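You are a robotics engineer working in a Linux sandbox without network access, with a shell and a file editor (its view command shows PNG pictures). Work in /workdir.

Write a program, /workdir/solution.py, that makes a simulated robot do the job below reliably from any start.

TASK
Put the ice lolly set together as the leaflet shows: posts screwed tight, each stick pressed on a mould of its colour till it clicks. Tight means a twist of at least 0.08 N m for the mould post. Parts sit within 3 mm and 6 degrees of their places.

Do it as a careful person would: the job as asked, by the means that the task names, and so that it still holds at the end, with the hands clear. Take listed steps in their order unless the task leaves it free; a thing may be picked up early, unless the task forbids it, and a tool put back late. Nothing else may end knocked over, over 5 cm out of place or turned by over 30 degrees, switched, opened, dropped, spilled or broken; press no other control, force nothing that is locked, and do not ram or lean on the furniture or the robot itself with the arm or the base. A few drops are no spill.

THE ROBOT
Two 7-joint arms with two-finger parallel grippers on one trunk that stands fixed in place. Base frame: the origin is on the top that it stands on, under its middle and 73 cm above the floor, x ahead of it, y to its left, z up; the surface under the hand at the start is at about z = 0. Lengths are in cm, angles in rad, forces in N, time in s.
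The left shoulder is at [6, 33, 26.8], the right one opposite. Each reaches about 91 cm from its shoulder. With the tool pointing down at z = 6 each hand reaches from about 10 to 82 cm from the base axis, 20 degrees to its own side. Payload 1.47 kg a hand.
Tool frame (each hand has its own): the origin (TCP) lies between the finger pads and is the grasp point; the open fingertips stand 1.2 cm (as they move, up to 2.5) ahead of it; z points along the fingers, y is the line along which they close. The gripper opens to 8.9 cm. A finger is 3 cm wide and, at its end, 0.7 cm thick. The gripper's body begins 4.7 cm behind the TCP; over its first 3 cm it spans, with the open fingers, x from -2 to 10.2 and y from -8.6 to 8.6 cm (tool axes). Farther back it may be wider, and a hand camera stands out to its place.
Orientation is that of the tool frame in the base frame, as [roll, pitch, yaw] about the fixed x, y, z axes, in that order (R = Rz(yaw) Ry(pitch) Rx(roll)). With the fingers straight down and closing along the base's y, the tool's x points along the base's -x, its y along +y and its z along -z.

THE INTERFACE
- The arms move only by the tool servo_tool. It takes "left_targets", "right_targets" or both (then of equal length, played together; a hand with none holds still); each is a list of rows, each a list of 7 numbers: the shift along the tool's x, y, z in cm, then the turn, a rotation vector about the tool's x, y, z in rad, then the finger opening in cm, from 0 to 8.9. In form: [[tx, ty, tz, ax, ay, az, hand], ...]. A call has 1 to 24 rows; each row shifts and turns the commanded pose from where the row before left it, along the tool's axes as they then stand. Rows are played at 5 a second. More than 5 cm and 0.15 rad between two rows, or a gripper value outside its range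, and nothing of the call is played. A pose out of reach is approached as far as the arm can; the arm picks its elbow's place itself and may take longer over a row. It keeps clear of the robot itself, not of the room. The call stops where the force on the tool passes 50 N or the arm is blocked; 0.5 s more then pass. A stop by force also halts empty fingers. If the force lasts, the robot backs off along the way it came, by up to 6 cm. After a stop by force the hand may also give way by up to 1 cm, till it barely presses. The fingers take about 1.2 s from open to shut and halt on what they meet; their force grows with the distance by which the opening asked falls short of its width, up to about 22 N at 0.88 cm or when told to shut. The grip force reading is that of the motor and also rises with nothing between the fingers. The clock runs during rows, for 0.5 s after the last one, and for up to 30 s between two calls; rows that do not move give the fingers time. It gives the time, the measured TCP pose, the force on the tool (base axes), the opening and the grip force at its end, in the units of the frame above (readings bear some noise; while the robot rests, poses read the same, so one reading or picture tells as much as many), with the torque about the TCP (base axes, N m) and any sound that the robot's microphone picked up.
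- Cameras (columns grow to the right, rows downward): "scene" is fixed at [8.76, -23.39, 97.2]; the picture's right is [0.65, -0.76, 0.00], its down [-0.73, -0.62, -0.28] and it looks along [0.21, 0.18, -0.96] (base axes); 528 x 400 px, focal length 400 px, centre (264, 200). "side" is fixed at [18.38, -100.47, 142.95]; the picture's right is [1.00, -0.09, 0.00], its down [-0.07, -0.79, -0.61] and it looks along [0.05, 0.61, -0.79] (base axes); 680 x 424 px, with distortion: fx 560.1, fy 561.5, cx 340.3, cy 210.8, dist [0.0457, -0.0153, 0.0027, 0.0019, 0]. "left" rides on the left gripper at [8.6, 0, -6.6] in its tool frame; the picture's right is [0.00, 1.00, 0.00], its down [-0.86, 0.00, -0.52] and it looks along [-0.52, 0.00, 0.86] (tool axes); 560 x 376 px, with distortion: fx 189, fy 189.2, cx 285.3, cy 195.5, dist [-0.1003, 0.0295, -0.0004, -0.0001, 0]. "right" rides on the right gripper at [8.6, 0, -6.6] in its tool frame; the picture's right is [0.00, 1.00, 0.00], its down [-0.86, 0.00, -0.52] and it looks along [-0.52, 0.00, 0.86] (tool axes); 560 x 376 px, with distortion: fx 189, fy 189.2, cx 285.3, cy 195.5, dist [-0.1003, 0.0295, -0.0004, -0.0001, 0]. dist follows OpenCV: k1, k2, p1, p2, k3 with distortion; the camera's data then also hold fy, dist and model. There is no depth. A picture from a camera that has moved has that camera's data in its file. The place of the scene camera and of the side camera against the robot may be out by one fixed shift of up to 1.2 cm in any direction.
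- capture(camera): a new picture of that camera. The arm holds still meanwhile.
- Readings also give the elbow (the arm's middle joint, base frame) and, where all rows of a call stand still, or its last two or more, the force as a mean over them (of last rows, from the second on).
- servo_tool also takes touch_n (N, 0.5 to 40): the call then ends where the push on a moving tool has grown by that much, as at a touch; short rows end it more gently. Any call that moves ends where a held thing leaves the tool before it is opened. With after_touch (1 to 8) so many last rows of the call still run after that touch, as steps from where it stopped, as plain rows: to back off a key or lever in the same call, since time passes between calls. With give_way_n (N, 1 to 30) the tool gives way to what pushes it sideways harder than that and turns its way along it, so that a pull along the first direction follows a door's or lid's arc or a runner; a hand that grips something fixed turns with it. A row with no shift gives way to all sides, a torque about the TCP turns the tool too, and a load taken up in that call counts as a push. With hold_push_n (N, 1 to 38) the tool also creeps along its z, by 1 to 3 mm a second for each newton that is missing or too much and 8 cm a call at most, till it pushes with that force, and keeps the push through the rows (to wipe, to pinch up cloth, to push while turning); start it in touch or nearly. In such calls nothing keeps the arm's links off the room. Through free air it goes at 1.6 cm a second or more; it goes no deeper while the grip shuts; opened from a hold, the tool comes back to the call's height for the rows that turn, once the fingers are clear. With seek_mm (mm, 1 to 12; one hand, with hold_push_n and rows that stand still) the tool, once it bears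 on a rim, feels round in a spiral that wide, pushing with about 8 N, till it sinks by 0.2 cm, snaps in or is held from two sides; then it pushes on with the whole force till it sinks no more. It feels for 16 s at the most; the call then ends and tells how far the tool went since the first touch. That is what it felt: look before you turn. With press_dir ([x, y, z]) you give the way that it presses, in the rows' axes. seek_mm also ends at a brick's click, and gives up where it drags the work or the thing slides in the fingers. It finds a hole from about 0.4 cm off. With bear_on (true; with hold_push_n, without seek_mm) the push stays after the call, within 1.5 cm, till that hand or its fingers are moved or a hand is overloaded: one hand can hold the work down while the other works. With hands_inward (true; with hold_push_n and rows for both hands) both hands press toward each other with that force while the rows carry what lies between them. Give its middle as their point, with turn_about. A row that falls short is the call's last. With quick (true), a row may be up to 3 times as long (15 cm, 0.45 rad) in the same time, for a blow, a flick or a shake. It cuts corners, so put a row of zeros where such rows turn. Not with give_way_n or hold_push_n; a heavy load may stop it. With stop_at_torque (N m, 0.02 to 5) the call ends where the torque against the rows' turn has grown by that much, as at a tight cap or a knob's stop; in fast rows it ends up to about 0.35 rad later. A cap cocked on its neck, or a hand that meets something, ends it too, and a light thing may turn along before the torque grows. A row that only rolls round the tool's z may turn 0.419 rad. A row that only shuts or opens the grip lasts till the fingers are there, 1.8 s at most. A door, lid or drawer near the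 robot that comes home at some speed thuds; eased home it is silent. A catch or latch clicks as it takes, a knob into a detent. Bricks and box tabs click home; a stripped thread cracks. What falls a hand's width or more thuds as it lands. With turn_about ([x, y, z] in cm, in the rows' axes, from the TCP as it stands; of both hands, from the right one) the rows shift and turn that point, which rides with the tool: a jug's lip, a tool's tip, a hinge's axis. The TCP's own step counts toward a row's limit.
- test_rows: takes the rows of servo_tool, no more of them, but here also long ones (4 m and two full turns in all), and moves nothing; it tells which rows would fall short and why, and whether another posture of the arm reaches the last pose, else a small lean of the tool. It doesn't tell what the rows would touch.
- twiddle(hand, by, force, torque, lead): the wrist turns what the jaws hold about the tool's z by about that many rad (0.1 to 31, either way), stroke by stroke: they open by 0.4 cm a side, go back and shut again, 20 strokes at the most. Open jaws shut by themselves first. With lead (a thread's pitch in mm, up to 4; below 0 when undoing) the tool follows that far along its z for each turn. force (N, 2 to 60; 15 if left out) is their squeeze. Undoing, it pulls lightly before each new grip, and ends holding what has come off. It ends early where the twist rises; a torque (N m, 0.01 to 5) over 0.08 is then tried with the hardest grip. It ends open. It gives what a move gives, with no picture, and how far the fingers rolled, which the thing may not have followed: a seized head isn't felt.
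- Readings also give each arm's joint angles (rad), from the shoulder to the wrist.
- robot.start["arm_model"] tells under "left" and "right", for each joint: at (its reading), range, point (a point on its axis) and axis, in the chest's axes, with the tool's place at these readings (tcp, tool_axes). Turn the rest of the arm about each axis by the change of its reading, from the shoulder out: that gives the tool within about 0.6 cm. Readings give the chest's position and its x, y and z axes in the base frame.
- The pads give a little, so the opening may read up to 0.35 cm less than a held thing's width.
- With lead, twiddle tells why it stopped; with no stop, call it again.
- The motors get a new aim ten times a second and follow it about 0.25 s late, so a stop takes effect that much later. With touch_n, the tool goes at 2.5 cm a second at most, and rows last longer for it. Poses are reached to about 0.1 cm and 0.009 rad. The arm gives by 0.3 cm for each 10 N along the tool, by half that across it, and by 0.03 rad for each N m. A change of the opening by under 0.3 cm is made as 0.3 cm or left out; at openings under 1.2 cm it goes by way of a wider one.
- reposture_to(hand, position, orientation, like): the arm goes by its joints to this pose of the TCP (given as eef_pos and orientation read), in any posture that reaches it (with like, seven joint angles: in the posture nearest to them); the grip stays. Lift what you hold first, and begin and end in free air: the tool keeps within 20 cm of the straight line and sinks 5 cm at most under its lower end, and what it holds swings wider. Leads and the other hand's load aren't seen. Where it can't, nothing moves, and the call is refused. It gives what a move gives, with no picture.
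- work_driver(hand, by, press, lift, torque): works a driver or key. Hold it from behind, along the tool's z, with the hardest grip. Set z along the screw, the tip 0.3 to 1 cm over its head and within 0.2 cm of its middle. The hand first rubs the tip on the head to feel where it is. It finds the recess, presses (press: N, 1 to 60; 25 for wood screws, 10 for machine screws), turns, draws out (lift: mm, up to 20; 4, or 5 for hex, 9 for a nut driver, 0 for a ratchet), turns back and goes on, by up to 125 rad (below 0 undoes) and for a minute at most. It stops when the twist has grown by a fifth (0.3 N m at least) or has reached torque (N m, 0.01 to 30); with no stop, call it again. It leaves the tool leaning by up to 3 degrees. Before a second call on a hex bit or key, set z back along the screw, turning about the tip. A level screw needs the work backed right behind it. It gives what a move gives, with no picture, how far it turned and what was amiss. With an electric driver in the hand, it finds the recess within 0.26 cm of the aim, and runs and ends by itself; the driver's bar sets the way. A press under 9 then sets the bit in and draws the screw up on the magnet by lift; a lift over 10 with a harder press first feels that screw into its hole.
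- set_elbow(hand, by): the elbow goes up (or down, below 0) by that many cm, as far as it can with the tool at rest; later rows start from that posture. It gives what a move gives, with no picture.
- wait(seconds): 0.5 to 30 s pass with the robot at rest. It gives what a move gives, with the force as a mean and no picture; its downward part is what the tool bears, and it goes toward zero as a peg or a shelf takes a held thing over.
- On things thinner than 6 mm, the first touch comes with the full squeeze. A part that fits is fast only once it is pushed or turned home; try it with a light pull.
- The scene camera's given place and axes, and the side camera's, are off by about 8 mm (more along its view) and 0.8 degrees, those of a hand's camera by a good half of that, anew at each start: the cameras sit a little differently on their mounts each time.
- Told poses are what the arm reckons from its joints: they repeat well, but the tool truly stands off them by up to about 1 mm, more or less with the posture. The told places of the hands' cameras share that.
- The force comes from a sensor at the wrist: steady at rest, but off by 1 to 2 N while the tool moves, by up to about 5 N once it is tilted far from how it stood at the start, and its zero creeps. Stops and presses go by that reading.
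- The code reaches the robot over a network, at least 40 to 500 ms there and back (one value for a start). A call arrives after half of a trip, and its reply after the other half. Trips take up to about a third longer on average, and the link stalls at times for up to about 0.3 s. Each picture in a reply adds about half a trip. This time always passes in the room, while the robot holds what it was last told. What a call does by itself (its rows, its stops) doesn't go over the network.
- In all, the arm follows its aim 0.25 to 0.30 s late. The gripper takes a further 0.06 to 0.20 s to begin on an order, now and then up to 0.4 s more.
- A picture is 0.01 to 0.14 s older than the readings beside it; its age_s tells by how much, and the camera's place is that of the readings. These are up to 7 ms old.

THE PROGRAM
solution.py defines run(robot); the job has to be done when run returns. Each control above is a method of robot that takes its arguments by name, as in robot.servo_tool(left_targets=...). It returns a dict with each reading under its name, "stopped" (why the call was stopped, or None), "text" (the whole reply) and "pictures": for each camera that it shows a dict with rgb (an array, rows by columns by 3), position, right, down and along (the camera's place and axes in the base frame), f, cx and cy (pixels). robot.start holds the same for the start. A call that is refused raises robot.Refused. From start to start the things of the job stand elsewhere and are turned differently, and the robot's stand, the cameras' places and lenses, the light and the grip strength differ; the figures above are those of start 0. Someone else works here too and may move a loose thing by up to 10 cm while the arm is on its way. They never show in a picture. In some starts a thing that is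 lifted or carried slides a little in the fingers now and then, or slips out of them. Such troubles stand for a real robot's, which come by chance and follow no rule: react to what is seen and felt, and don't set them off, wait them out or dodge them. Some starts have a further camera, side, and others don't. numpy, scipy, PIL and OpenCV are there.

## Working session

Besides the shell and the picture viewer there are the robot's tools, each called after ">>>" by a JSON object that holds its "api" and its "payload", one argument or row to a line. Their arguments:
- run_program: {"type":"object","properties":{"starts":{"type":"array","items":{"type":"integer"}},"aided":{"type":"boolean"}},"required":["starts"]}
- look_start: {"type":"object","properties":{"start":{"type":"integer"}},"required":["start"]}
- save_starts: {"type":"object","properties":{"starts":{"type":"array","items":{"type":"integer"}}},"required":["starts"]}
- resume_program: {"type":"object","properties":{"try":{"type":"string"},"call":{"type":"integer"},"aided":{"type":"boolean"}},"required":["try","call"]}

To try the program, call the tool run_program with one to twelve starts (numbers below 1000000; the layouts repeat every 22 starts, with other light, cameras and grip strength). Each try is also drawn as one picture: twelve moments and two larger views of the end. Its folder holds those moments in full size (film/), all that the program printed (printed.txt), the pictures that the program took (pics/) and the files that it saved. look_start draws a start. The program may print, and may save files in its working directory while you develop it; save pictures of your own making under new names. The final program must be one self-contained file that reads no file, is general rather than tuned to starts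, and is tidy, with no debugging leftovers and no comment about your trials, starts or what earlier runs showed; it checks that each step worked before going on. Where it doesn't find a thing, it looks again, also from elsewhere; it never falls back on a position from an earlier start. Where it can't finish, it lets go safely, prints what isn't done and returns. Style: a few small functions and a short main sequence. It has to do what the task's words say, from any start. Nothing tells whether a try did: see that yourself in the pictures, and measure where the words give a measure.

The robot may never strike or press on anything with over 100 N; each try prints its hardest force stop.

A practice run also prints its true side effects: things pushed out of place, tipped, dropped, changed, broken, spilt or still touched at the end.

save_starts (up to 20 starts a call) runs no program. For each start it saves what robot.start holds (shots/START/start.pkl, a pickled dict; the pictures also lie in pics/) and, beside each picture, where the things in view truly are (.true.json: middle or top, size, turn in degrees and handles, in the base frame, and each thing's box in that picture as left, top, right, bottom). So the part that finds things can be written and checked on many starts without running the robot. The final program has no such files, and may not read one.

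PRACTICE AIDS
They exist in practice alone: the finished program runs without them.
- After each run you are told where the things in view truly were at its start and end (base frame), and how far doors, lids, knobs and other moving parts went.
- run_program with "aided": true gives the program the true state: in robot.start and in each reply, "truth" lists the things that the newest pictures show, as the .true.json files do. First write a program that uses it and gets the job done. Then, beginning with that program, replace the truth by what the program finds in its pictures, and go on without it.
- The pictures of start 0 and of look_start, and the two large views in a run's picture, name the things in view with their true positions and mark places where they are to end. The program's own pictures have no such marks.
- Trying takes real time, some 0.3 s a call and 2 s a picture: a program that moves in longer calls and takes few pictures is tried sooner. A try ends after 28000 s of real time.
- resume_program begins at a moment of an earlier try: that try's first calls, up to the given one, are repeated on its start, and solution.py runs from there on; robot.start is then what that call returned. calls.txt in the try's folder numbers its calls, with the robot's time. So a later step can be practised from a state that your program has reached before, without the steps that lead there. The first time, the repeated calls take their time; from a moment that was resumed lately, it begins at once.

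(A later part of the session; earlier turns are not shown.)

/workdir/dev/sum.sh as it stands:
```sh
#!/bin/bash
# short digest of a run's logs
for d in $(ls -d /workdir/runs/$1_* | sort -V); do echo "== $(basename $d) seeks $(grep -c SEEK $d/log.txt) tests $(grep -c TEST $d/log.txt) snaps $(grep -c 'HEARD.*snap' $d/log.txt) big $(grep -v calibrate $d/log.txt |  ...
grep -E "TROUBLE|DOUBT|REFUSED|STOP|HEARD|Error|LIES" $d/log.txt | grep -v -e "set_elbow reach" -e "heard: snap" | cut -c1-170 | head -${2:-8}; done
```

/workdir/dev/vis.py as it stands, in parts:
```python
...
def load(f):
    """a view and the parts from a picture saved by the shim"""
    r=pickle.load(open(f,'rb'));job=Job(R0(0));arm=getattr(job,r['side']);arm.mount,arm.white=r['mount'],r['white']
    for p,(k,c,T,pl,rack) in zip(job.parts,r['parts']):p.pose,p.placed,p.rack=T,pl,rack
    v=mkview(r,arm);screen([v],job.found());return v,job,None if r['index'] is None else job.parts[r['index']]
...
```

View /workdir/runs/063_start121/film.png

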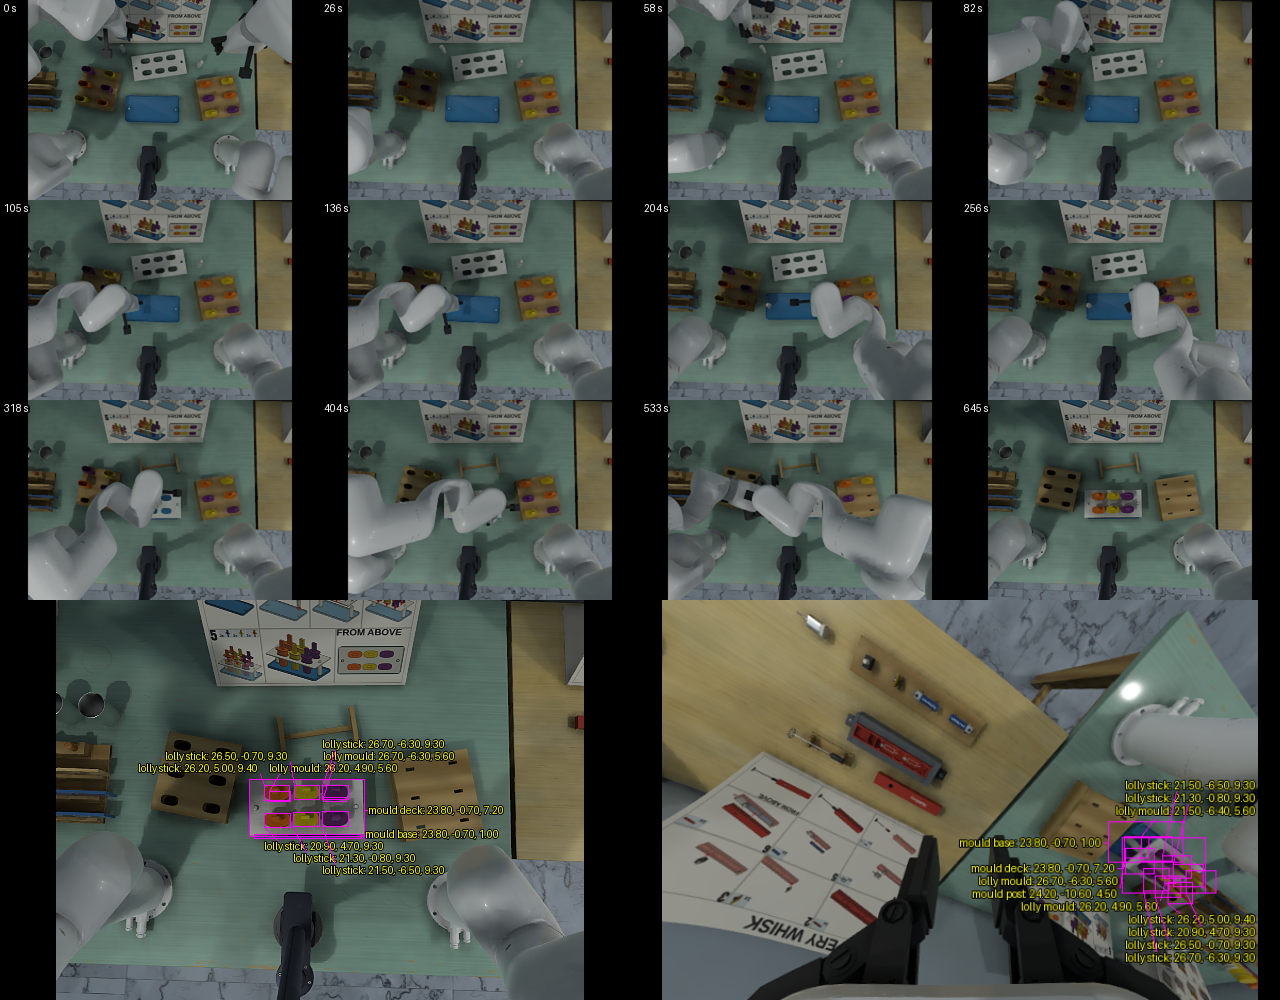

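>>> {"api": "run_program", "payload": {
  "starts": [134,129,126,133,135,143],
  "aided": true
}}

```text
start 134: the program ran to its end; ended at 897 s after 507 calls; force stops 0; side effects: none; picture: runs/064_start134/film.png
truly, at the start (base frame, cm): mould base middle [22.7, -0.8, 1.0], turned -87.0 degrees; mould deck middle [39.0, -1.4, 2.2], turned -102.0 degrees; lolly mould middle [24.0, 23.2, 4.8], turned -97.0 degrees; lolly mould middle [31.0, 31.4, 4.8], turned -97.0 degrees; lolly mould middle [25.0, 32.2, 4.8], turned -97.0 degrees; lolly mould middle [35.9, 21.8, 4.8], turned -97.0 degrees; lolly mould middle [37.0, 30.7, 4.8], turned -97.0 degrees; lolly mould middle [29.9, 22.5, 4.8], turned -97.0 degrees; mould post middle [42.2, 15.1, 3.7], turned 124.0 degrees; mould post middle [47.3, -19.0, 3.7], turned 70.0 degrees; lolly stick middle [34.5, -22.0, 5.9], turned -103.0 degrees; lolly stick middle [26.6, -29.3, 5.9], turned -103.0 degrees; lolly stick middle [32.4, -30.7, 5.9], turned -103.0 degrees; lolly stick middle [22.9, -19.2, 5.9], turned -103.0 degrees; lolly stick middle [20.8, -27.9, 5.9], turned -103.0 degrees; lolly stick middle [28.7, -20.6, 5.9], turned -103.0 degrees
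truly, at the end (base frame, cm): mould base middle [23.4, -0.9, 1.0], turned -79.0 degrees; mould deck middle [23.4, -1.0, 7.2], turned -79.0 degrees; lolly mould middle [24.9, 4.9, 5.6], turned -74.0 degrees; lolly mould middle [19.8, 4.0, 5.6], turned -79.0 degrees; lolly mould middle [26.0, -0.6, 5.6], turned -80.0 degrees; lolly mould middle [20.8, -1.5, 5.6], turned -80.0 degrees; lolly mould middle [21.9, -7.1, 5.6], turned -79.0 degrees; lolly mould middle [27.0, -6.1, 5.6], turned -79.0 degrees; mould post middle [21.5, 8.8, 4.5], turned 106.0 degrees; mould post middle [25.3, -10.7, 4.5], turned 128.0 degrees; lolly stick middle [19.8, 4.0, 9.3], turned -79.0 degrees; lolly stick middle [24.9, 5.0, 9.3], turned -74.0 degrees; lolly stick middle [20.8, -1.5, 9.3], turned -79.0 degrees; lolly stick middle [26.0, -0.6, 9.3], turned -79.0 degrees; lolly stick middle [27.0, -6.1, 9.3], turned -79.0 degrees; lolly stick middle [21.9, -7.1, 9.3], turned -78.0 degrees

start 129: the program ran to its end; ended at 615 s after 429 calls; force stops 0; side effects: none; picture: runs/064_start129/film.png
truly, at the start (base frame, cm): mould base middle [24.3, -0.8, 1.0], turned -90.0 degrees; mould deck middle [40.7, -1.0, 2.2], turned -81.0 degrees; lolly mould middle [21.2, 19.8, 4.8], turned -102.0 degrees; lolly mould middle [29.0, 27.4, 4.8], turned -102.0 degrees; lolly mould middle [23.1, 28.6, 4.8], turned -102.0 degrees; lolly mould middle [32.9, 17.3, 4.8], turned -102.0 degrees; lolly mould middle [34.9, 26.1, 4.8], turned -102.0 degrees; lolly mould middle [27.1, 18.6, 4.8], turned -102.0 degrees; mould post middle [44.7, 21.1, 3.7], turned 108.0 degrees; mould post middle [38.3, -16.4, 3.7], turned 84.0 degrees; lolly stick middle [30.9, -23.3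, 5.9], turned -66.0 degrees; lolly stick middle [29.0, -34.0, 5.9], turned -66.0 degrees; lolly stick middle [34.5, -31.6, 5.9], turned -66.0 degrees; lolly stick middle [19.9, -28.1, 5.9], turned -66.0 degrees; lolly stick middle [23.5, -36.4, 5.9], turned -66.0 degrees; lolly stick middle [25.4, -25.7, 5.9], turned -66.0 degrees
truly, at the end (base frame, cm): mould base middle [25.0, -1.0, 1.0], turned -83.0 degrees; mould deck middle [25.0, -1.0, 7.2], turned -83.0 degrees; lolly mould middle [26.8, 4.9, 5.6], turned -82.0 degrees; lolly mould middle [21.7, 4.2, 5.6], turned -84.0 degrees; lolly mould middle [27.6, -0.8, 5.6], turned -82.0 degrees; lolly mould middle [22.5, -1.5, 5.6], turned -83.0 degrees; lolly mould middle [23.1, -6.9, 5.6], turned -83.0 degrees; lolly mould middle [28.2, -6.3, 5.6], turned -83.0 degrees; mould post middle [23.8, 8.9, 4.5], turned 91.0 degrees; mould post middle [26.2, -10.8, 4.5], turned 124.0 degrees; lolly stick middle [21.7, 4.4, 9.3], turned -84.0 degrees; lolly stick middle [26.8, 5.0, 9.3], turned -82.0 degrees; lolly stick middle [22.4, -1.4, 9.3], turned -82.0 degrees; lolly stick middle [27.5, -0.7, 9.3], turned -83.0 degrees; lolly stick middle [28.1, -6.2, 9.3], turned -83.0 degrees; lolly stick middle [23.1, -6.9, 9.3], turned -83.0 degrees

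start 126: the program ran to its end; ended at 678 s after 432 calls; force stops 0; side effects: none; picture: runs/064_start126/film.png
truly, at the start (base frame, cm): mould base middle [21.8, -10.2, 1.0], turned -82.0 degrees; mould deck middle [38.3, -9.5, 2.2], turned -94.0 degrees; lolly mould middle [13.7, 11.6, 4.8], turned -87.0 degrees; lolly mould middle [19.2, 20.9, 4.8], turned -87.0 degrees; lolly mould middle [13.2, 20.5, 4.8], turned -87.0 degrees; lolly mould middle [25.7, 12.2, 4.8], turned -87.0 degrees; lolly mould middle [25.2, 21.2, 4.8], turned -87.0 degrees; lolly mould middle [19.7, 11.9, 4.8], turned -87.0 degrees; mould post middle [46.4, 8.7, 3.7], turned 109.0 degrees; mould post middle [43.2, -32.5, 3.7], turned 94.0 degrees; lolly stick middle [30.3, -29.1, 5.9], turned -77.0 degrees; lolly stick middle [26.4, -39.2, 5.9], turned -77.0 degrees; lolly stick middle [32.2, -37.9, 5.9], turned -77.0 degrees; lolly stick middle [18.6, -31.7, 5.9], turned -77.0 degrees; lolly stick middle [20.5, -40.5, 5.9], turned -77.0 degrees; lolly stick middle [24.4, -30.4, 5.9], turned -77.0 degrees
truly, at the end (base frame, cm): mould base middle [23.7, -10.6, 1.0], turned -79.0 degrees; mould deck middle [23.8, -10.6, 7.2], turned -79.0 degrees; lolly mould middle [20.2, -5.6, 5.6], turned -79.0 degrees; lolly mould middle [25.2, -4.7, 5.6], turned -78.0 degrees; lolly mould middle [26.4, -10.2, 5.6], turned -81.0 degrees; lolly mould middle [21.2, -11.1, 5.6], turned -79.0 degrees; lolly mould middle [27.5, -15.7, 5.6], turned -80.0 degrees; lolly mould middle [22.4, -16.6, 5.6], turned -79.0 degrees; mould post middle [21.9, -0.8, 4.5], turned 72.0 degrees; mould post middle [25.6, -20.3, 4.5], turned 157.0 degrees; lolly stick middle [20.2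, -5.5, 9.3], turned -78.0 degrees; lolly stick middle [25.2, -4.8, 9.4], turned -77.0 degrees; lolly stick middle [21.2, -11.1, 9.3], turned -79.0 degrees; lolly stick middle [26.4, -10.3, 9.3], turned -81.0 degrees; lolly stick middle [27.5, -15.6, 9.3], turned -80.0 degrees; lolly stick middle [22.4, -16.7, 9.3], turned -79.0 degrees

start 133: the program ran to its end; ended at 625 s after 420 calls; force stops 0; side effects: none; picture: runs/064_start133/film.png
truly, at the start (base frame, cm): mould base middle [29.6, -0.7, 1.0], turned -88.0 degrees; mould deck middle [43.0, -1.0, 2.2], turned -90.0 degrees; lolly mould middle [15.8, 18.5, 4.8], turned -93.0 degrees; lolly mould middle [22.3, 27.2, 4.8], turned -93.0 degrees; lolly mould middle [16.3, 27.5, 4.8], turned -93.0 degrees; lolly mould middle [27.8, 17.8, 4.8], turned -93.0 degrees; lolly mould middle [28.3, 26.8, 4.8], turned -93.0 degrees; lolly mould middle [21.8, 18.2, 4.8], turned -93.0 degrees; mould post middle [34.7, 25.7, 3.7], turned 90.0 degrees; mould post middle [43.7, -19.3, 3.7], turned 122.0 degrees; lolly stick middle [30.3, -18.5, 5.9], turned -71.0 degrees; lolly stick middle [27.6, -29.0, 5.9], turned -71.0 degrees; lolly stick middle [33.2, -27.0, 5.9], turned -71.0 degrees; lolly stick middle [18.9, -22.5, 5.9], turned -71.0 degrees; lolly stick middle [21.9, -31.0, 5.9], turned -71.0 degrees; lolly stick middle [24.6, -20.5, 5.9], turned -71.0 degrees
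truly, at the end (base frame, cm): mould base middle [30.8, -0.6, 1.0], turned -82.0 degrees; mould deck middle [30.8, -0.7, 7.2], turned -82.0 degrees; lolly mould middle [27.3, 4.5, 5.6], turned -83.0 degrees; lolly mould middle [32.5, 5.3, 5.6], turned -82.0 degrees; lolly mould middle [33.4, -0.4, 5.6], turned -82.0 degrees; lolly mould middle [28.2, -1.0, 5.6], turned -82.0 degrees; lolly mould middle [29.0, -6.6, 5.6], turned -81.0 degrees; lolly mould middle [34.2, -5.8, 5.6], turned -82.0 degrees; mould post middle [29.4, 9.2, 4.5], turned 69.0 degrees; mould post middle [32.3, -10.4, 4.5], turned 147.0 degrees; lolly stick middle [27.3, 4.6, 9.3], turned -81.0 degrees; lolly stick middle [32.5, 5.3, 9.3], turned -81.0 degrees; lolly stick middle [28.2, -1.0, 9.3], turned -82.0 degrees; lolly stick middle [33.4, -0.4, 9.3], turned -83.0 degrees; lolly stick middle [34.2, -5.8, 9.3], turned -82.0 degrees; lolly stick middle [29.0, -6.5, 9.3], turned -81.0 degrees

start 135: the program ran to its end; ended at 733 s after 437 calls; force stops 0; side effects: none; picture: runs/064_start135/film.png
truly, at the start (base frame, cm): mould base middle [24.0, -10.3, 1.0], turned -87.0 degrees; mould deck middle [42.4, -12.9, 2.2], turned -92.0 degrees; lolly mould middle [19.6, 8.9, 4.8], turned -59.0 degrees; lolly mould middle [20.0, 19.7, 4.8], turned -59.0 degrees; lolly mould middle [14.9, 16.6, 4.8], turned -59.0 degrees; lolly mould middle [29.8, 15.2, 4.8], turned -59.0 degrees; lolly mould middle [25.1, 22.8, 4.8], turned -59.0 degrees; lolly mould middle [24.7, 12.0, 4.8], turned -59.0 degrees; mould post middle [38.6, 4.9, 3.7], turned 64.0 degrees; mould post middle [42.5, -34.4, 3.7], turned 69.0 degrees; lolly stick middle [32.6, -31.7, 5.9],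 turned -70.0 degrees; lolly stick middle [30.1, -42.2, 5.9], turned -70.0 degrees; lolly stick middle [35.7, -40.2, 5.9], turned -70.0 degrees; lolly stick middle [21.3, -35.9, 5.9], turned -70.0 degrees; lolly stick middle [24.5, -44.3, 5.9], turned -70.0 degrees; lolly stick middle [27.0, -33.8, 5.9], turned -70.0 degrees
truly, at the end (base frame, cm): mould base middle [25.9, -9.9, 1.0], turned -89.0 degrees; mould deck middle [25.9, -9.9, 7.2], turned -89.0 degrees; lolly mould middle [28.4, -4.3, 5.6], turned -87.0 degrees; lolly mould middle [23.1, -4.5, 5.6], turned -89.0 degrees; lolly mould middle [23.3, -10.0, 5.6], turned -89.0 degrees; lolly mould middle [28.5, -10.0, 5.6], turned -90.0 degrees; lolly mould middle [28.6, -15.4, 5.6], turned -89.0 degrees; lolly mould middle [23.5, -15.7, 5.6], turned -89.0 degrees; mould post middle [25.7, 0.0, 4.5], turned 39.0 degrees; mould post middle [26.1, -19.8, 4.5], turned 70.0 degrees; lolly stick middle [23.2, -4.4, 9.3], turned -89.0 degrees; lolly stick middle [28.4, -4.3, 9.3], turned -89.0 degrees; lolly stick middle [23.4, -10.1, 9.3], turned -89.0 degrees; lolly stick middle [28.5, -9.9, 9.3], turned -90.0 degrees; lolly stick middle [23.5, -15.7, 9.3], turned -88.0 degrees; lolly stick middle [28.6, -15.5, 9.3], turned -90.0 degrees

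start 143: the program ran to its end; ended at 804 s after 433 calls; force stops 0; side effects: none; picture: runs/064_start143/film.png
truly, at the start (base frame, cm): mould base middle [22.1, -0.4, 1.0], turned -89.0 degrees; mould deck middle [41.3, -2.5, 2.2], turned -80.0 degrees; lolly mould middle [23.4, 19.2, 4.8], turned -99.0 degrees; lolly mould middle [30.7, 27.2, 4.8], turned -99.0 degrees; lolly mould middle [24.8, 28.1, 4.8], turned -99.0 degrees; lolly mould middle [35.2, 17.4, 4.8], turned -99.0 degrees; lolly mould middle [36.6, 26.3, 4.8], turned -99.0 degrees; lolly mould middle [29.3, 18.3, 4.8], turned -99.0 degrees; mould post middle [47.4, 13.4, 3.7], turned 79.0 degrees; mould post middle [42.1, -20.0, 3.7], turned 121.0 degrees; lolly stick middle [32.6, -21.8, 5.9], turned -79.0 degrees; lolly stick middle [28.5, -31.7, 5.9], turned -79.0 degrees; lolly stick middle [34.4, -30.6, 5.9], turned -79.0 degrees; lolly stick middle [20.9, -24.1, 5.9], turned -79.0 degrees; lolly stick middle [22.6, -32.9, 5.9], turned -79.0 degrees; lolly stick middle [26.8, -22.9, 5.9], turned -79.0 degrees
truly, at the end (base frame, cm): mould base middle [22.9, -0.6, 1.0], turned -80.0 degrees; mould deck middle [22.9, -0.7, 7.2], turned -80.0 degrees; lolly mould middle [24.4, 5.2, 5.6], turned -76.0 degrees; lolly mould middle [19.2, 4.4, 5.6], turned -79.0 degrees; lolly mould middle [25.4, -0.3, 5.6], turned -80.0 degrees; lolly mould middle [20.2, -1.2, 5.6], turned -81.0 degrees; lolly mould middle [21.4, -6.7, 5.6], turned -80.0 degrees; lolly mould middle [26.5, -5.8, 5.6], turned -80.0 degrees; mould post middle [21.2, 9.2, 4.5], turned 34.0 degrees; mould post middle [24.7, -10.3, 4.5], turned 175.0 degrees; lolly stick middle [19.3, 4.4,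 9.3], turned -79.0 degrees; lolly stick middle [24.4, 5.3, 9.4], turned -77.0 degrees; lolly stick middle [20.2, -1.2, 9.3], turned -81.0 degrees; lolly stick middle [25.4, -0.2, 9.3], turned -81.0 degrees; lolly stick middle [26.5, -5.8, 9.3], turned -80.0 degrees; lolly stick middle [21.3, -6.6, 9.3], turned -81.0 degrees
```

```bash
cd /workdir; dev/sum.sh 064; ls runs/064_start134 | grep -v pkl; grep -A200 'stick call' runs/064_start134/log.txt | head -110
```

```text
== 064_start126 seeks 3 tests 0 snaps 6 big 26 screwed 18.91,18.92 END 677.9 cpu 14.46 []
== 064_start129 seeks 1 tests 0 snaps 6 big 0 screwed 19.04,19.12 END 614.8 cpu 15.06 []
== 064_start133 seeks 0 tests 0 snaps 6 big 7 screwed 18.81,18.9 END 625.0 cpu 13.7 []
== 064_start134 seeks 6 tests 0 snaps 6 big 0 screwed 18.85,18.89 END 897.3 cpu 29.4 []
   TROUBLE 258.7 the grey post does not go into its place ['run', 'attempt', 'mount', 'enter']
   TROUBLE 270.9 the left arm fell short by 1.0 cm ['withdraw', 'park', 'travel', 'move']
== 064_start135 seeks 1 tests 0 snaps 6 big 2 screwed 18.78,19.0 END 732.4 cpu 14.21 []
== 064_start143 seeks 3 tests 0 snaps 6 big 6 screwed 18.88,18.91 END 803.9 cpu 15.0 []
   DOUBT 56 e [-0.03, -0.15, -0.04, -0.07, 0.0]
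calls.txt
film
film.png
log.txt
pics
printed.txt
solution.py
t 672.3 stick call 368
    reposture_to left [0.253, -0.66, 0.321, 2.438, 0.199, 1.34, 1.396]
   steady [29.3, -1.01, 9.36, 2.49, -0.72, 0.07] 0.3 [1.525, -0.826, -1.492, 3.159, -0.892, 0.133, 2.44]
  plan purple stick right 0.8 [15.68, 0.34, 9.85, 1.0, -0.17, 0.04] [34.29, 0.92, 13.31, 0.84, -0.17, -0.03]
   fit approach 53 q 0.73 d 0.18 e [-0.02, -0.02, 0.0, -1.33, 0.0]
   gripped 0.8
   fit regard 54 q 0.52 d 0.05 e [-0.02, 0.04, -0.01, -0.38, 0.0]
   fit track 54 q 0.66 d 0.0 e [-0.02, -0.15, -0.0, -0.14, 0.0]
   lower 2.1 False [0.04, 0.01, 4.26] 0.4 
   HEARD 711.0 heard: snap
   lower 5.16 True [0.01, -0.03, -0.03] 2.0 
   pressed [0.01, -0.03, -0.03] 2.0
   fit track 55 q 0.68 d 0.0 e [-0.06, -0.17, -0.0, -0.07, 0.0]
t 714.6 stick call 394
  plan orange stick right 0.8 [20.85, 0.17, 9.85, -1.97, 0.17, -0.04] [42.22, 1.11, 13.29, -2.49, 0.17, 0.03]
   fit approach 56 q 0.72 d 0.06 e [0.0, -0.11, -0.0, -0.4, 0.0]
   gripped 0.8
   fit regard 57 q 0.4 d 0.73 e [0.02, -0.12, -0.06, 0.56, 1.0]
   fit track 57 q 0.67 d 0.04 e [-0.04, -0.19, 0.0, -0.09, 0.0]
   lower 2.1 False [-0.03, -0.12, 4.32] 0.3 
   HEARD 744.8 heard: snap
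   lower 5.22 True [0.09, -0.04, -0.08] 0.9 
   pressed [0.09, -0.04, -0.08] 0.9
   fit track 58 q 0.59 d 0.0 e [-0.03, -0.21, 0.01, -0.07, 0.0]
t 748.3 stick call 414
    set_elbow right [0.689, -0.244, 0.351, 2.375, 0.26, 0.878, 2.274]
   STOP 750.6 set_elbow reach
  plan yellow stick right 0.8 [21.77, 0.69, 9.63, -2.49, 0.0, -0.0] [38.03, 1.02, 13.09, -2.4, -0.0, -0.0]
   fit approach 59 q 0.63 d 0.08 e [0.01, -0.04, 0.0, -0.05, 0.0]
   gripped 0.8
   fit regard 60 q 0.39 d 0.14 e [0.0, -0.03, 0.15, 0.02, 0.0]
   fit track 60 q 0.6 d 0.05 e [-0.02, -0.19, 0.02, 0.03, 0.0]
   lower 2.1 False [-0.01, 0.07, 4.26] 0.2 
   HEARD 775.7 heard: snap
   lower 5.16 True [-0.02, -0.0, -0.11] 1.3 
   pressed [-0.02, -0.0, -0.11] 1.3
   fit track 61 q 0.62 d 0.01 e [0.01, -0.13, 0.02, -0.11, 0.0]
t 779.2 stick call 435
  plan purple stick right 0.8 [25.85, 0.5, 9.63, 0.84, 0.0, -0.0] [30.48, 1.02, 13.11, 0.74, -0.0, 0.0]
   fit approach 62 q 0.77 d 0.17 e [0.02, 0.05, 0.01, -1.08, 0.0]
   gripped 0.8
   fit regard 63 q 0.44 d 0.09 e [-0.05, 0.04, 0.09, -0.16, 0.0]
   fit track 63 q 0.62 d 0.06 e [-0.03, -0.14, 0.01, -0.0, 0.0]
   lower 2.1 False [-0.04, -0.02, 4.26] 0.3 
   HEARD 805.2 heard: snap
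   lower 5.16 True [-0.1, -0.04, -0.06] 1.3 
   pressed [-0.1, -0.04, -0.06] 1.3
   fit track 64 q 0.64 d 0.01 e [-0.03, -0.13, -0.0, -0.07, 0.0]
t 808.8 stick call 454
  plan yellow stick right 0.8 [26.51, 0.09, 9.62, -1.89, 0.0, -0.0] [34.81, 1.13, 13.08, -2.51, -0.0, 0.0]
   fit approach 65 q 0.64 d 0.09 e [0.05, -0.11, -0.0, -0.07, 0.0]
   gripped 0.8
   fit regard 66 q 0.44 d 0.11 e [-0.03, -0.03, 0.13, -0.17, 0.0]
   fit track 66 q 0.64 d 0.02 e [-0.03, -0.15, -0.01, -0.02, 0.0]
   lower 2.1 False [0.0, 0.0, 4.27] 0.3 
   HEARD 839.4 heard: snap
   lower 5.17 True [0.08, -0.09, -0.07] 1.1 
   pressed [0.08, -0.09, -0.07] 1.1
   fit track 67 q 0.62 d 0.01 e [-0.02, -0.16, -0.02, -0.09, 0.0]
t 842.8 stick call 475
  plan orange stick right 0.8 [30.44, 0.36, 9.85, -2.16, 0.17, -0.04] [39.3, 1.21, 13.28, -2.59, 0.17, 0.03]
   fit approach 68 q 0.7 d 0.04 e [0.01, -0.02, 0.0, 0.87, 0.0]
   gripped 0.8
   fit regard 69 q 0.42 d 0.15 e [-0.01, -0.08, 0.08, -0.25, 0.0]
   fit track 69 q 0.62 d 0.03 e [-0.02, -0.16, -0.03, -0.04, 0.0]
   lower 2.1 False [-0.01, -0.0, 4.41] 0.7 
   HEARD 868.9 heard: snap
   lower 5.31 True [0.06, -0.05, -0.06] 1.7 
   pressed [0.06, -0.05, -0.06] 1.7
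   fit track 70 q 0.59 d 0.0 e [0.05, -0.21, -0.03, -0.31, 0.0]
    reposture_to right [-0.932, -0.33, -0.014, 1.997, -0.007, 1.473, 1.606]
    reposture_to left [-0.934, -0.325, -0.012, 1.991, -0.003, 1.475, 1.604]
END 897.3 cpu 29.4 []
```

```bash
cd /workdir; sed -n 1,140p runs/064_start134/log.txt | grep -v '^      ' | cut -c1-170
```

```text
    reposture_to right [-0.902, -0.33, -0.037, 1.997, -0.016, 1.471, -1.587]
    reposture_to left [-0.909, -0.328, -0.033, 1.993, -0.009, 1.475, -1.588]
    reposture_to left [-0.927, -0.33, -0.021, 1.997, -0.005, 1.471, 0.859]
   fit calibrate 3 q 0.63 d 0.01 BIG [0.15, -0.67, -0.02, 0.21, 0.0]
   fit calibrate 7 q 0.73 d 0.67 e [-0.0, -0.03, -0.02, 0.27, 0.0]
    reposture_to right [-0.913, -0.328, -0.03, 1.997, -0.01, 1.471, -0.539]
   fit calibrate 7 q 0.73 d 0.5 BIG [0.31, 0.35, -0.03, 0.15, 0.0]
   fit calibrate 11 q 0.92 d 0.48 e [-0.06, 0.04, -0.03, 0.2, 0.0]
survey 74.2 cpu 3.38 pic 12
  SLIDE [22.66, -0.84, 0.01] 92.87 -> [22.66, -0.84] 92.87
t 74.2 post call 35
  plan grey post left 1.9 [40.32, -0.46, 6.5, 1.46, 0.0, -0.0] [28.9, -0.98, 7.31, 1.55, 0.0, -0.0]
   fit approach 12 q 0.82 d 0.02 e [-0.1, -0.04, 0.0, 0.0, 0.0]
   gripped 1.86
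   fit regard 13 q 0.4 d 0.07 e [0.08, -0.06, 0.09, 0.0, 0.0]
   fit track 13 q 0.77 d 0.01 e [-0.06, 0.05, -0.03, -0.13, 0.0]
   lower 2.2 True [-0.02, -0.01, 2.15] 0.6 
   lower 2.7 True [0.15, -0.12, 2.14] 0.0 
   lower 2.69 True [0.25, 0.04, 2.11] 0.5 
   lower 2.66 True [0.03, 0.26, 2.12] 0.3 
   lower 2.67 True [-0.22, 0.12, 2.09] 0.1 
   lower 2.64 True [-0.19, -0.11, 2.12] 0.2 
   lower 2.67 True [-0.07, -0.27, 2.11] 0.3 
   lower 2.66 True [0.36, -0.28, 2.13] 0.4 
   lower 2.68 True [0.47, 0.01, 2.12] 0.3 
   lower 2.67 True [0.43, 0.19, 2.09] 0.0 
   lower 2.64 True [0.24, 0.42, 2.1] 0.4 
   lower 2.65 True [0.01, 0.44, 2.1] 0.1 
   lower 2.65 True [-0.17, 0.37, 2.11] 0.4 
   lower 2.66 True [-0.37, 0.24, 2.08] 0.3 
   SEEK 158.3 [-0.35, 0.43, 2.06]  
   lower 2.63 True [-0.43, 0.24, 2.04] 0.2 
   SEEK 178.6 [-0.38, 0.36, 2.06]  
   lower 2.59 True [-0.28, 0.03, 2.03] 0.4 
   SEEK 198.6 [-0.5, -0.02, 2.0]  
   lower 2.58 True [-0.23, -0.2, 2.0] 0.3 
   SEEK 218.7 [-0.21, -0.13, 1.96]  
   lower 2.55 True [0.03, -0.21, 1.96] 0.3 
   SEEK 238.7 [0.06, -0.01, 1.93]  
   lower 2.51 True [0.25, -0.2, 1.93] 0.4 
   SEEK 258.7 [0.23, -0.11, 1.87]  
   TROUBLE 258.7 the grey post does not go into its place ['run', 'attempt', 'mount', 'enter']
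   TROUBLE 270.9 the left arm fell short by 1.0 cm ['withdraw', 'park', 'travel', 'move']
survey 306.9 cpu 13.57 pic 26
t 306.9 post call 128
  plan grey post left 1.9 [28.73, -0.96, 7.72, 1.46, -0.0, -0.0] [28.84, -0.97, 7.32, 1.57, -0.0, -0.0]
   fit approach 26 q 0.47 d 0.08 e [-0.12, 0.08, -0.08, 0.0, 0.0]
   gripped 1.86
   screwed 18.85
   fit track 27 q 0.76 d 0.01 e [-0.05, -0.11, -0.01, 0.05, 0.0]
t 400.2 post call 177
    reposture_to left [-0.904, -0.326, -0.037, 1.995, -0.01, 1.477, -1.388]
  plan grey post right 1.9 [43.54, 0.33, 6.5, 2.08, -0.0, 0.0] [29.13, 0.88, 7.34, 2.39, -0.0, -0.0]
   fit approach 28 q 0.87 d 0.22 e [0.14, -0.18, 0.0, 0.0, 0.0]
   gripped 1.86
   fit regard 29 q 0.56 d 0.17 e [0.2, -0.0, -0.05, 0.0, 0.0]
   fit track 29 q 0.76 d 0.05 e [-0.02, -0.08, 0.02, 0.07, 0.0]
   lower 2.2 True [0.03, 0.1, 1.11] 1.0 
   lower 1.66 True [-0.02, -0.2, 0.5] 1.3 
   screwed 18.89
   fit track 30 q 0.8 d 0.01 e [0.18, -0.14, 0.03, 0.48, 0.0]
t 490.4 deck call 230
    set_elbow right [0.593, -0.52, 0.284, 2.77, 0.18, 0.876, 0.756]
   STOP 492.4 set_elbow reach
  plan white deck right 2.9 [45.63, 0.76, 3.48, 0.6, -0.0, -0.0] [36.55, 1.08, 8.56, 0.68, 0.0, 0.0]
   fit approach 31 q 0.73 d 0.14 e [0.04, 0.06, 0.02, 0.31, 0.0]
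   gripped 2.81
   fit track 32 q 0.74 d 0.18 e [0.15, -0.02, 0.05, 0.53, 0.0]
   fit regard 33 q 0.59 d 0.17 e [-0.06, 0.0, 0.12, -0.26, 0.0]
   lower 2.4 True [-0.01, -0.02, 0.04] 1.2 
   fit track 34 q 0.79 d 0.01 e [0.07, -0.05, 0.05, -0.25, 0.0]
t 515.9 mould call 251
    reposture_to right [-0.911, -0.326, -0.033, 1.991, -0.01, 1.477, -0.668]
  plan yellow mould left 2.3 [19.0, -0.05, 9.64, -1.64, 0.0, -0.0] [38.77, -1.03, 10.54, -0.35, -0.0, 0.0]
   fit approach 35 q 0.58 d 0.28 e [0.05, 0.11, 0.0, 0.91, 0.0]
   gripped 2.24
   fit regard 36 q 0.59 d 0.12 e [-0.11, 0.09, -0.08, -0.19, 1.0]
   fit track 36 q 0.73 d 0.04 e [0.03, -0.06, 0.04, -0.55, 0.0]
   lower 7.3 True [0.1, -0.14, -0.1] 1.1 
   fit track 37 q 0.69 d 0.01 e [-0.08, -0.13, 0.03, -0.59, 0.0]
t 548.2 mould call 272
    set_elbow left [0.182, -0.304, 0.815, 2.417, 0.264, 0.956, -0.571]
   STOP 550.0 set_elbow reach
    set_elbow left [0.527, -0.234, 0.487, 2.421, 0.129, 0.935, -0.463]
   STOP 551.8 set_elbow reach
  plan orange mould left 2.3 [20.47, -0.5, 9.64, -1.19, 0.0, -0.0] [33.57, -0.98, 10.52, -0.41, -0.0, 0.0]
   fit approach 38 q 0.66 d 0.16 e [-0.08, 0.03, -0.0, -0.6, 0.0]
   gripped 2.24
   fit regard 39 q 0.47 d 0.18 e [-0.01, 0.03, 0.17, 0.27, 0.0]
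   fit track 39 q 0.73 d 0.05 e [-0.09, -0.12, 0.03, -0.55, 0.0]
   lower 7.3 True [-0.14, 0.07, -0.08] 1.2 
   fit track 40 q 0.77 d 0.0 e [-0.08, -0.01, 0.03, -0.52, 0.0]
t 573.0 mould call 292
  plan orange mould left 2.3 [25.02, -0.06, 9.65, -1.63, 0.0, -0.0] [31.84, -1.13, 10.51, -0.26, -0.0, 0.0]
   fit approach 41 q 0.69 d 0.18 e [-0.06, 0.05, 0.0, -0.91, 0.0]
   gripped 2.24
   fit regard 42 q 0.5 d 0.17 e [-0.06, 0.03, 0.11, -0.57, 1.0]
   fit track 42 q 0.78 d 0.03 e [-0.08, -0.03, 0.01, -0.51, 0.0]
   lower 7.3 True [-0.08, -0.11, -0.1] 1.0 
   fit track 43 q 0.73 d 0.0 e [-0.18, -0.03, 0.01, -0.41, 0.0]
t 597.7 mould call 311
  plan purple mould left 2.3 [26.07, -0.41, 9.64, -1.28, 0.0, -0.0] [44.06, -1.08, 10.51, -0.31, -0.0, -0.0]
   fit approach 44 q 0.72 d 0.12 e [-0.01, 0.03, -0.0, 1.07, 0.0]
   gripped 2.24
   fit regard 45 q 0.44 d 0.45 e [0.0, 0.02, 0.16, -0.29, 0.0]
   fit track 45 q 0.72 d 0.07 e [-0.17, -0.03, -0.0, -0.37, 0.0]
   lower 7.3 True [-0.11, -0.18, 0.07] 1.7 
   fit track 46 q 0.73 d 0.02 e [-0.13, -0.12, -0.01, -0.4, 0.0]
t 621.7 mould call 330
  plan purple mould left 2.3 [31.06, -0.08, 9.65, -1.61, 0.0, -0.0] [42.88, -1.19, 10.5, -0.19, -0.0, -0.0]
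   fit approach 47 q 0.71 d 0.25 e [-0.12, 0.03, 0.0, 0.58, 0.0]
   gripped 2.24
   fit regard 48 q 0.36 d 0.15 e [-0.01, -0.05, 0.17, 0.6, 0.0]
   fit track 48 q 0.72 d 0.04 e [-0.13, -0.13, -0.01, -0.4, 0.0]
   lower 7.3 True [-0.13, 0.04, -0.06] 1.3 
   fit track 49 q 0.74 d 0.0 e [-0.12, -0.15, -0.01, -0.53, 0.0]
t 647.5 mould call 349
  plan yellow mould left 2.3 [31.9, -0.36, 9.65, -1.33, 0.0, -0.0] [37.42, -1.17, 10.49, -0.22, -0.0, -0.0]
   fit approach 50 q 0.41 d 0.3 e [-0.05, 0.16, 0.0, 0.81, 0.0]
   gripped 2.24
   fit regard 51 q 0.53 d 0.13 e [-0.06, 0.08, 0.11, 0.39, 1.0]
   fit track 51 q 0.73 d 0.01 e [-0.13, -0.09, -0.01, -0.51, 0.0]
```

```bash
cd /workdir; cat > dev/yaws.py <<'E'
import pickle,glob,sys,numpy as np
for d in sys.argv[1:]:
    print(d)
    for f in sorted(glob.glob(d+'/*.pkl')):
        if 'state' in f or 'finish' not in f:continue
        r=pickle.load(open(f,'rb'));tr=r['truth']
        b=[t for t in tr if t['name']=='mould base']
        if not b:continue
        b=b[0];c,s=np.cos(np.radians(b['yaw'])),np.sin(np.radians(b['yaw']))
        out=[]
        for t in tr:
            if t['name']=='lolly mould':
                v=np.array(t['centre'])-b['centre'];x,y=c*v[0]+s*v[1],-s*v[0]+c*v[1]
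                if abs(x)<8 and abs(y)<4: out.append(f"({x:.1f},{y:.1f},{t['centre'][2]} {((t['yaw']-b['yaw']+90)%180-90):+.0f} t{t['tilt']:.0f})")
        print(f[-14:],b['yaw'],*sorted(out))
E
python dev/yaws.py runs/064_start134 runs/064_start143
```

```text
runs/064_start134
027_finish.pkl -83.0
030_finish.pkl -80.0
034_finish.pkl -79.0
037_finish.pkl -79.0 (0.1,2.6,5.6 +0 t0)
040_finish.pkl -79.0 (-5.5,2.6,5.6 -1 t0) (0.0,2.7,5.6 +0 t0)
043_finish.pkl -79.0 (-5.5,2.5,5.6 -1 t0) (-5.6,-2.7,5.6 +0 t0) (0.0,2.6,5.6 +0 t0)
046_finish.pkl -79.0 (-5.4,2.5,5.6 -1 t0) (-5.5,-2.7,5.6 +0 t0) (0.1,2.6,5.6 +0 t0) (5.7,2.5,5.6 +0 t0)
049_finish.pkl -79.0 (-5.4,2.5,5.6 -1 t0) (-5.5,-2.6,5.6 +0 t0) (0.1,2.6,5.6 +0 t0) (5.7,2.5,5.6 +0 t0) (5.8,-2.8,5.6 -1 t0)
052_finish.pkl -79.0 (-0.0,-2.6,5.6 -1 t0) (-5.5,-2.6,5.6 +0 t0) (-5.5,2.6,5.6 -1 t0) (0.1,2.7,5.6 +0 t0) (5.7,-2.7,5.6 -1 t0) (5.7,2.6,5.6 +0 t0)
055_finish.pkl -79.0 (-5.4,2.5,5.6 +1 t1) (-5.5,-2.7,5.6 +0 t0) (0.1,-2.8,5.6 +0 t0) (0.1,2.6,5.6 +0 t0) (5.8,-2.8,5.6 +0 t0) (5.8,2.5,5.6 +0 t0)
058_finish.pkl -79.0 (-5.4,2.5,5.6 +0 t0) (-5.5,-2.7,5.6 +0 t0) (0.1,-2.7,5.6 +0 t0) (0.1,2.6,5.6 +0 t0) (5.8,-2.8,5.6 +0 t0) (5.8,2.5,5.6 +0 t0)
061_finish.pkl -79.0 (-5.4,2.5,5.6 +0 t0) (-5.5,-2.7,5.6 +0 t0) (0.1,-2.7,5.6 +0 t0) (0.2,2.5,5.6 +0 t0) (5.8,-2.8,5.6 +0 t0) (5.8,2.5,5.6 +0 t0)
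064_finish.pkl -79.0 (-5.4,2.5,5.6 +0 t0) (-5.5,-2.7,5.6 +0 t0) (0.1,-2.7,5.6 -1 t0) (0.2,2.5,5.6 +0 t0) (5.8,-2.7,5.6 +0 t0) (5.8,2.5,5.6 +0 t0)
067_finish.pkl -79.0 (-5.4,2.5,5.6 +0 t0) (-5.5,-2.7,5.6 +0 t0) (0.2,-2.7,5.6 -1 t0) (0.2,2.5,5.6 +0 t0) (5.8,-2.7,5.6 +0 t0) (5.8,2.5,5.6 +0 t0)
070_finish.pkl -79.0 (-5.4,-2.6,5.6 +0 t0) (-5.4,2.6,5.6 +4 t0) (0.1,-2.7,5.6 -1 t0) (0.2,2.6,5.6 -1 t0) (5.8,-2.7,5.6 +0 t0) (5.8,2.5,5.6 +0 t0)
runs/064_start143
014_finish.pkl -85.0
017_finish.pkl -81.0
021_finish.pkl -81.0
024_finish.pkl -81.0 (-0.0,2.4,5.6 -1 t0)
027_finish.pkl -81.0 (-5.5,2.5,5.6 -1 t0) (0.1,2.4,5.6 -1 t0)
030_finish.pkl -81.0 (-5.5,2.5,5.6 -1 t0) (-5.6,-2.7,5.6 +0 t0) (0.1,2.5,5.6 -1 t0)
033_finish.pkl -81.0 (-5.5,-2.6,5.6 +0 t0) (-5.5,2.6,5.6 -1 t0) (0.1,2.6,5.6 -1 t0) (5.7,2.4,5.6 -1 t0)
036_finish.pkl -81.0 (-5.4,2.7,5.6 -1 t0) (-5.5,-2.6,5.6 +0 t0) (0.1,2.6,5.6 -1 t0) (5.6,-2.8,5.6 -1 t0) (5.7,2.4,5.6 -1 t0)
039_finish.pkl -81.0 (-5.4,2.7,5.6 -1 t0) (-5.5,-2.6,5.6 +0 t0) (0.1,2.6,5.6 -1 t0) (0.2,-2.7,5.6 -1 t0) (5.5,-2.7,5.6 -1 t0) (5.7,2.5,5.6 -1 t0)
042_finish.pkl -81.0 (-5.4,2.4,5.6 +0 t0) (-5.5,-2.6,5.6 +0 t0) (0.1,2.6,5.6 +0 t0) (0.2,-2.7,5.6 +0 t0) (5.6,-2.7,5.6 -1 t0) (5.8,2.4,5.6 +0 t0)
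045_finish.pkl -81.0 (-5.4,2.4,5.6 +0 t0) (-5.5,-2.6,5.6 +0 t0) (0.2,-2.7,5.6 +0 t0) (0.2,2.6,5.6 +0 t0) (5.6,-2.7,5.6 +0 t0) (5.8,2.4,5.6 +0 t0)
048_finish.pkl -81.0 (-5.5,-2.5,5.6 +0 t0) (-5.5,2.6,5.6 +2 t0) (0.1,-2.5,5.6 -1 t0) (0.2,2.6,5.6 +0 t0) (5.6,-2.6,5.6 -1 t0) (5.8,2.5,5.6 +0 t0)
051_finish.pkl -81.0 (-5.5,-2.7,5.6 +0 t0) (-5.5,2.6,5.6 +2 t0) (0.2,-2.7,5.6 +0 t0) (0.2,2.6,5.6 +0 t0) (5.8,-2.5,5.6 +0 t0) (5.8,2.5,5.6 +0 t0)
054_finish.pkl -80.0 (-5.5,2.5,5.6 +2 t1) (-5.6,-2.7,5.6 +2 t0) (0.1,-2.8,5.6 -1 t0) (0.1,2.5,5.6 +0 t0) (5.6,-2.5,5.6 -1 t0) (5.7,2.6,5.6 +0 t0)
058_finish.pkl -80.0 (-5.4,2.6,5.6 +4 t1) (-5.5,-2.7,5.6 +1 t0) (0.1,-2.8,5.6 -1 t0) (0.1,2.5,5.6 +0 t0) (5.7,-2.5,5.6 +0 t0) (5.7,2.6,5.6 +0 t0)
```

```bash
cd /workdir; sed -n '476,500p' runs/064_start134/calls.txt | cut -c1-260; grep -A200 'stick call' runs/064_start143/log.txt | grep -E 'plan|steady|lower|SEEK|DOUBT|elbow' | cut -c1-170
```

```text
476 843.5 s test_rows
477 843.6 s test_rows
478 843.9 s test_rows
479 844.0 s test_rows
480 846.4 s servo_tool
481 846.5 s capture
482 847.8 s servo_tool
483 850.3 s servo_tool
484 851.8 s servo_tool
485 853.7 s servo_tool
486 856.4 s servo_tool
487 857.8 s servo_tool
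488 857.9 s capture
489 859.4 s servo_tool
490 863.8 s servo_tool
491 868.9 s servo_tool
492 869.8 s servo_tool
493 870.9 s servo_tool
494 872.3 s servo_tool
495 872.5 s capture
496 874.5 s wait
497 875.4 s servo_tool
498 876.7 s servo_tool
499 878.0 s servo_tool
500 883.3 s servo_tool
   steady [28.84, -1.02, 9.4, 2.46, -0.71, 0.09] -0.1 [1.517, -0.918, -1.543, 3.142, -1.023, 0.243, 2.491]
  plan purple stick right 0.8 [16.53, -0.01, 9.99, -1.45, 0.35, 0.04] [33.36, 0.93, 13.44, -2.35, 0.35, 0.05]
   lower 2.1 False [0.01, -0.12, 4.36] -1.0 
   lower 5.26 True [-0.03, -0.05, -0.05] -0.7 
    set_elbow right [0.627, -0.625, 0.145, 2.731, 0.49, 0.881, 1.883]
   STOP 587.0 set_elbow reach
  plan yellow stick right 0.8 [17.39, 0.55, 9.85, -2.02, -0.17, -0.02] [37.81, 1.04, 13.3, -2.47, -0.17, -0.03]
   lower 2.1 False [-0.03, 0.05, 4.37] -0.2 
   lower 5.27 True [-0.05, 0.08, -0.06] 0.9 
  plan orange stick right 0.8 [22.41, 0.05, 9.85, -1.52, 0.17, 0.02] [42.2, 1.12, 13.3, -2.54, 0.17, 0.02]
   lower 2.1 False [0.08, 0.05, 4.29] -0.7 
   lower 5.19 True [0.01, 0.12, 0.48] -0.4 
   SEEK 655.8 [-0.01, 0.01, 0.04]  it sank and bears again, or is held fro 
  plan purple stick right 0.8 [22.95, 0.45, 9.62, 1.22, 0.0, -0.0] [30.17, 1.06, 13.07, 0.66, 0.0, -0.0]
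   lower 2.1 False [-0.08, 0.08, 4.25] -0.4 
   lower 5.15 True [-0.12, 0.1, -0.04] 0.2 
  plan yellow stick right 0.8 [28.38, 0.08, 9.85, 1.6, 0.17, 0.02] [34.66, 1.15, 13.28, 0.58, 0.17, 0.02]
   lower 2.1 False [0.07, 0.05, 4.34] -0.7 
   lower 5.24 True [-0.02, 0.16, -0.01] 0.2 
   DOUBT 56 e [-0.03, -0.15, -0.04, -0.07, 0.0]
  plan orange stick right 0.8 [28.81, 0.39, 9.85, -1.86, 0.17, 0.02] [39.48, 1.23, 13.26, -2.62, 0.17, 0.03]
   lower 2.1 False [0.06, -0.04, 4.35] -0.8 
   lower 5.25 True [0.01, -0.06, -0.06] 0.5 
```

```bash
cd /workdir; cat > dev/yaws2.py <<'E'
import pickle,glob,sys,numpy as np
for d in sorted(sum((glob.glob(f'runs/{a}_*') for a in sys.argv[1:]),[])):
    fs=sorted(glob.glob(d+'/*_finish.pkl'))
    if len(fs)<15:continue
    r=pickle.load(open(fs[-1],'rb'));tr=r['truth']
    b=[t for t in tr if t['name']=='mould base']
    if not b:continue
    b=b[0];c,s=np.cos(np.radians(b['yaw'])),np.sin(np.radians(b['yaw']))
    out=[]
    for t in tr:
        if t['name']=='lolly mould':
            v=np.array(t['centre'])-b['centre'];x,y=c*v[0]+s*v[1],-s*v[0]+c*v[1]
            if abs(x)<8 and abs(y)<4: out.append((round(x/5.6),round(y/2.6),(t['yaw']-b['yaw']+90)%180-90,np.hypot(x-5.6*round(x/5.6),y-2.6*round(y/2.6))))
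    out.sort()
    print(d[5:],int(d.split('start')[1])%22,' '.join(f'{o[2]:+.0f}' for o in out),' max off %.2f'%max(o[3] for o in out))
E
python dev/yaws2.py 030 036 037 046 057 059 060 062 063 064
```

```text
030_start47 3 +1 +1 +1 +0 +0 +0  max off 0.17
030_start48 4 +1 -1 +0 +0 +1 +0  max off 0.25
030_start49 5 +0 +0 +0 +2 +0 +1  max off 0.15
030_start50 6 +1 +0 -2 +1 +0 -1  max off 0.22
030_start53 9 +1 -1 +0 -1 +1 -1  max off 0.19
030_start58 14 +0 -1 +1 +1 -2 +1  max off 0.15
030_start59 15 +0 -1 +0 +0 +0 -1  max off 0.21
030_start63 19 -1 +3 +0 +0 +0 -1  max off 0.23
030_start65 21 +0 +0 +0 +1 +0 +0  max off 0.17
046_start46 2 +0 +0 +0 +1 +2 +0  max off 0.22
046_start51 7 +0 -1 +0 +0 -1 -1  max off 0.24
046_start54 10 -3 +0 -1 +0 -2 +0  max off 0.10
046_start57 13 +0 -1 +0 -1 -4 +0  max off 0.20
057_start100 12 +0 +0 +0 +2 +0 +0  max off 0.18
057_start101 13 +0 +0 +0 -2 +1 +0  max off 0.22
057_start102 14 -1 +0 +0 +0 +0 +0  max off 0.13
057_start103 15 +0 +3 -1 +1 +0 +0  max off 0.17
057_start104 16 +1 +0 +0 +1 +0 +0  max off 0.20
057_start105 17 +0 -1 +2 -1 -1 -1  max off 0.18
063_start121 11 +0 +0 +0 -1 +0 +0  max off 0.16
064_start126 16 +0 +1 +0 -2 +1 +0  max off 0.13
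064_start129 19 -1 +1 +0 +1 +0 +0  max off 0.20
064_start133 1 -1 +0 +0 +0 +1 +0  max off 0.17
064_start134 2 +0 +4 -1 -1 +0 +0  max off 0.21
064_start135 3 +0 +2 +0 -1 +0 +0  max off 0.19
064_start143 11 +1 +4 -1 +0 +0 +0  max off 0.20
```

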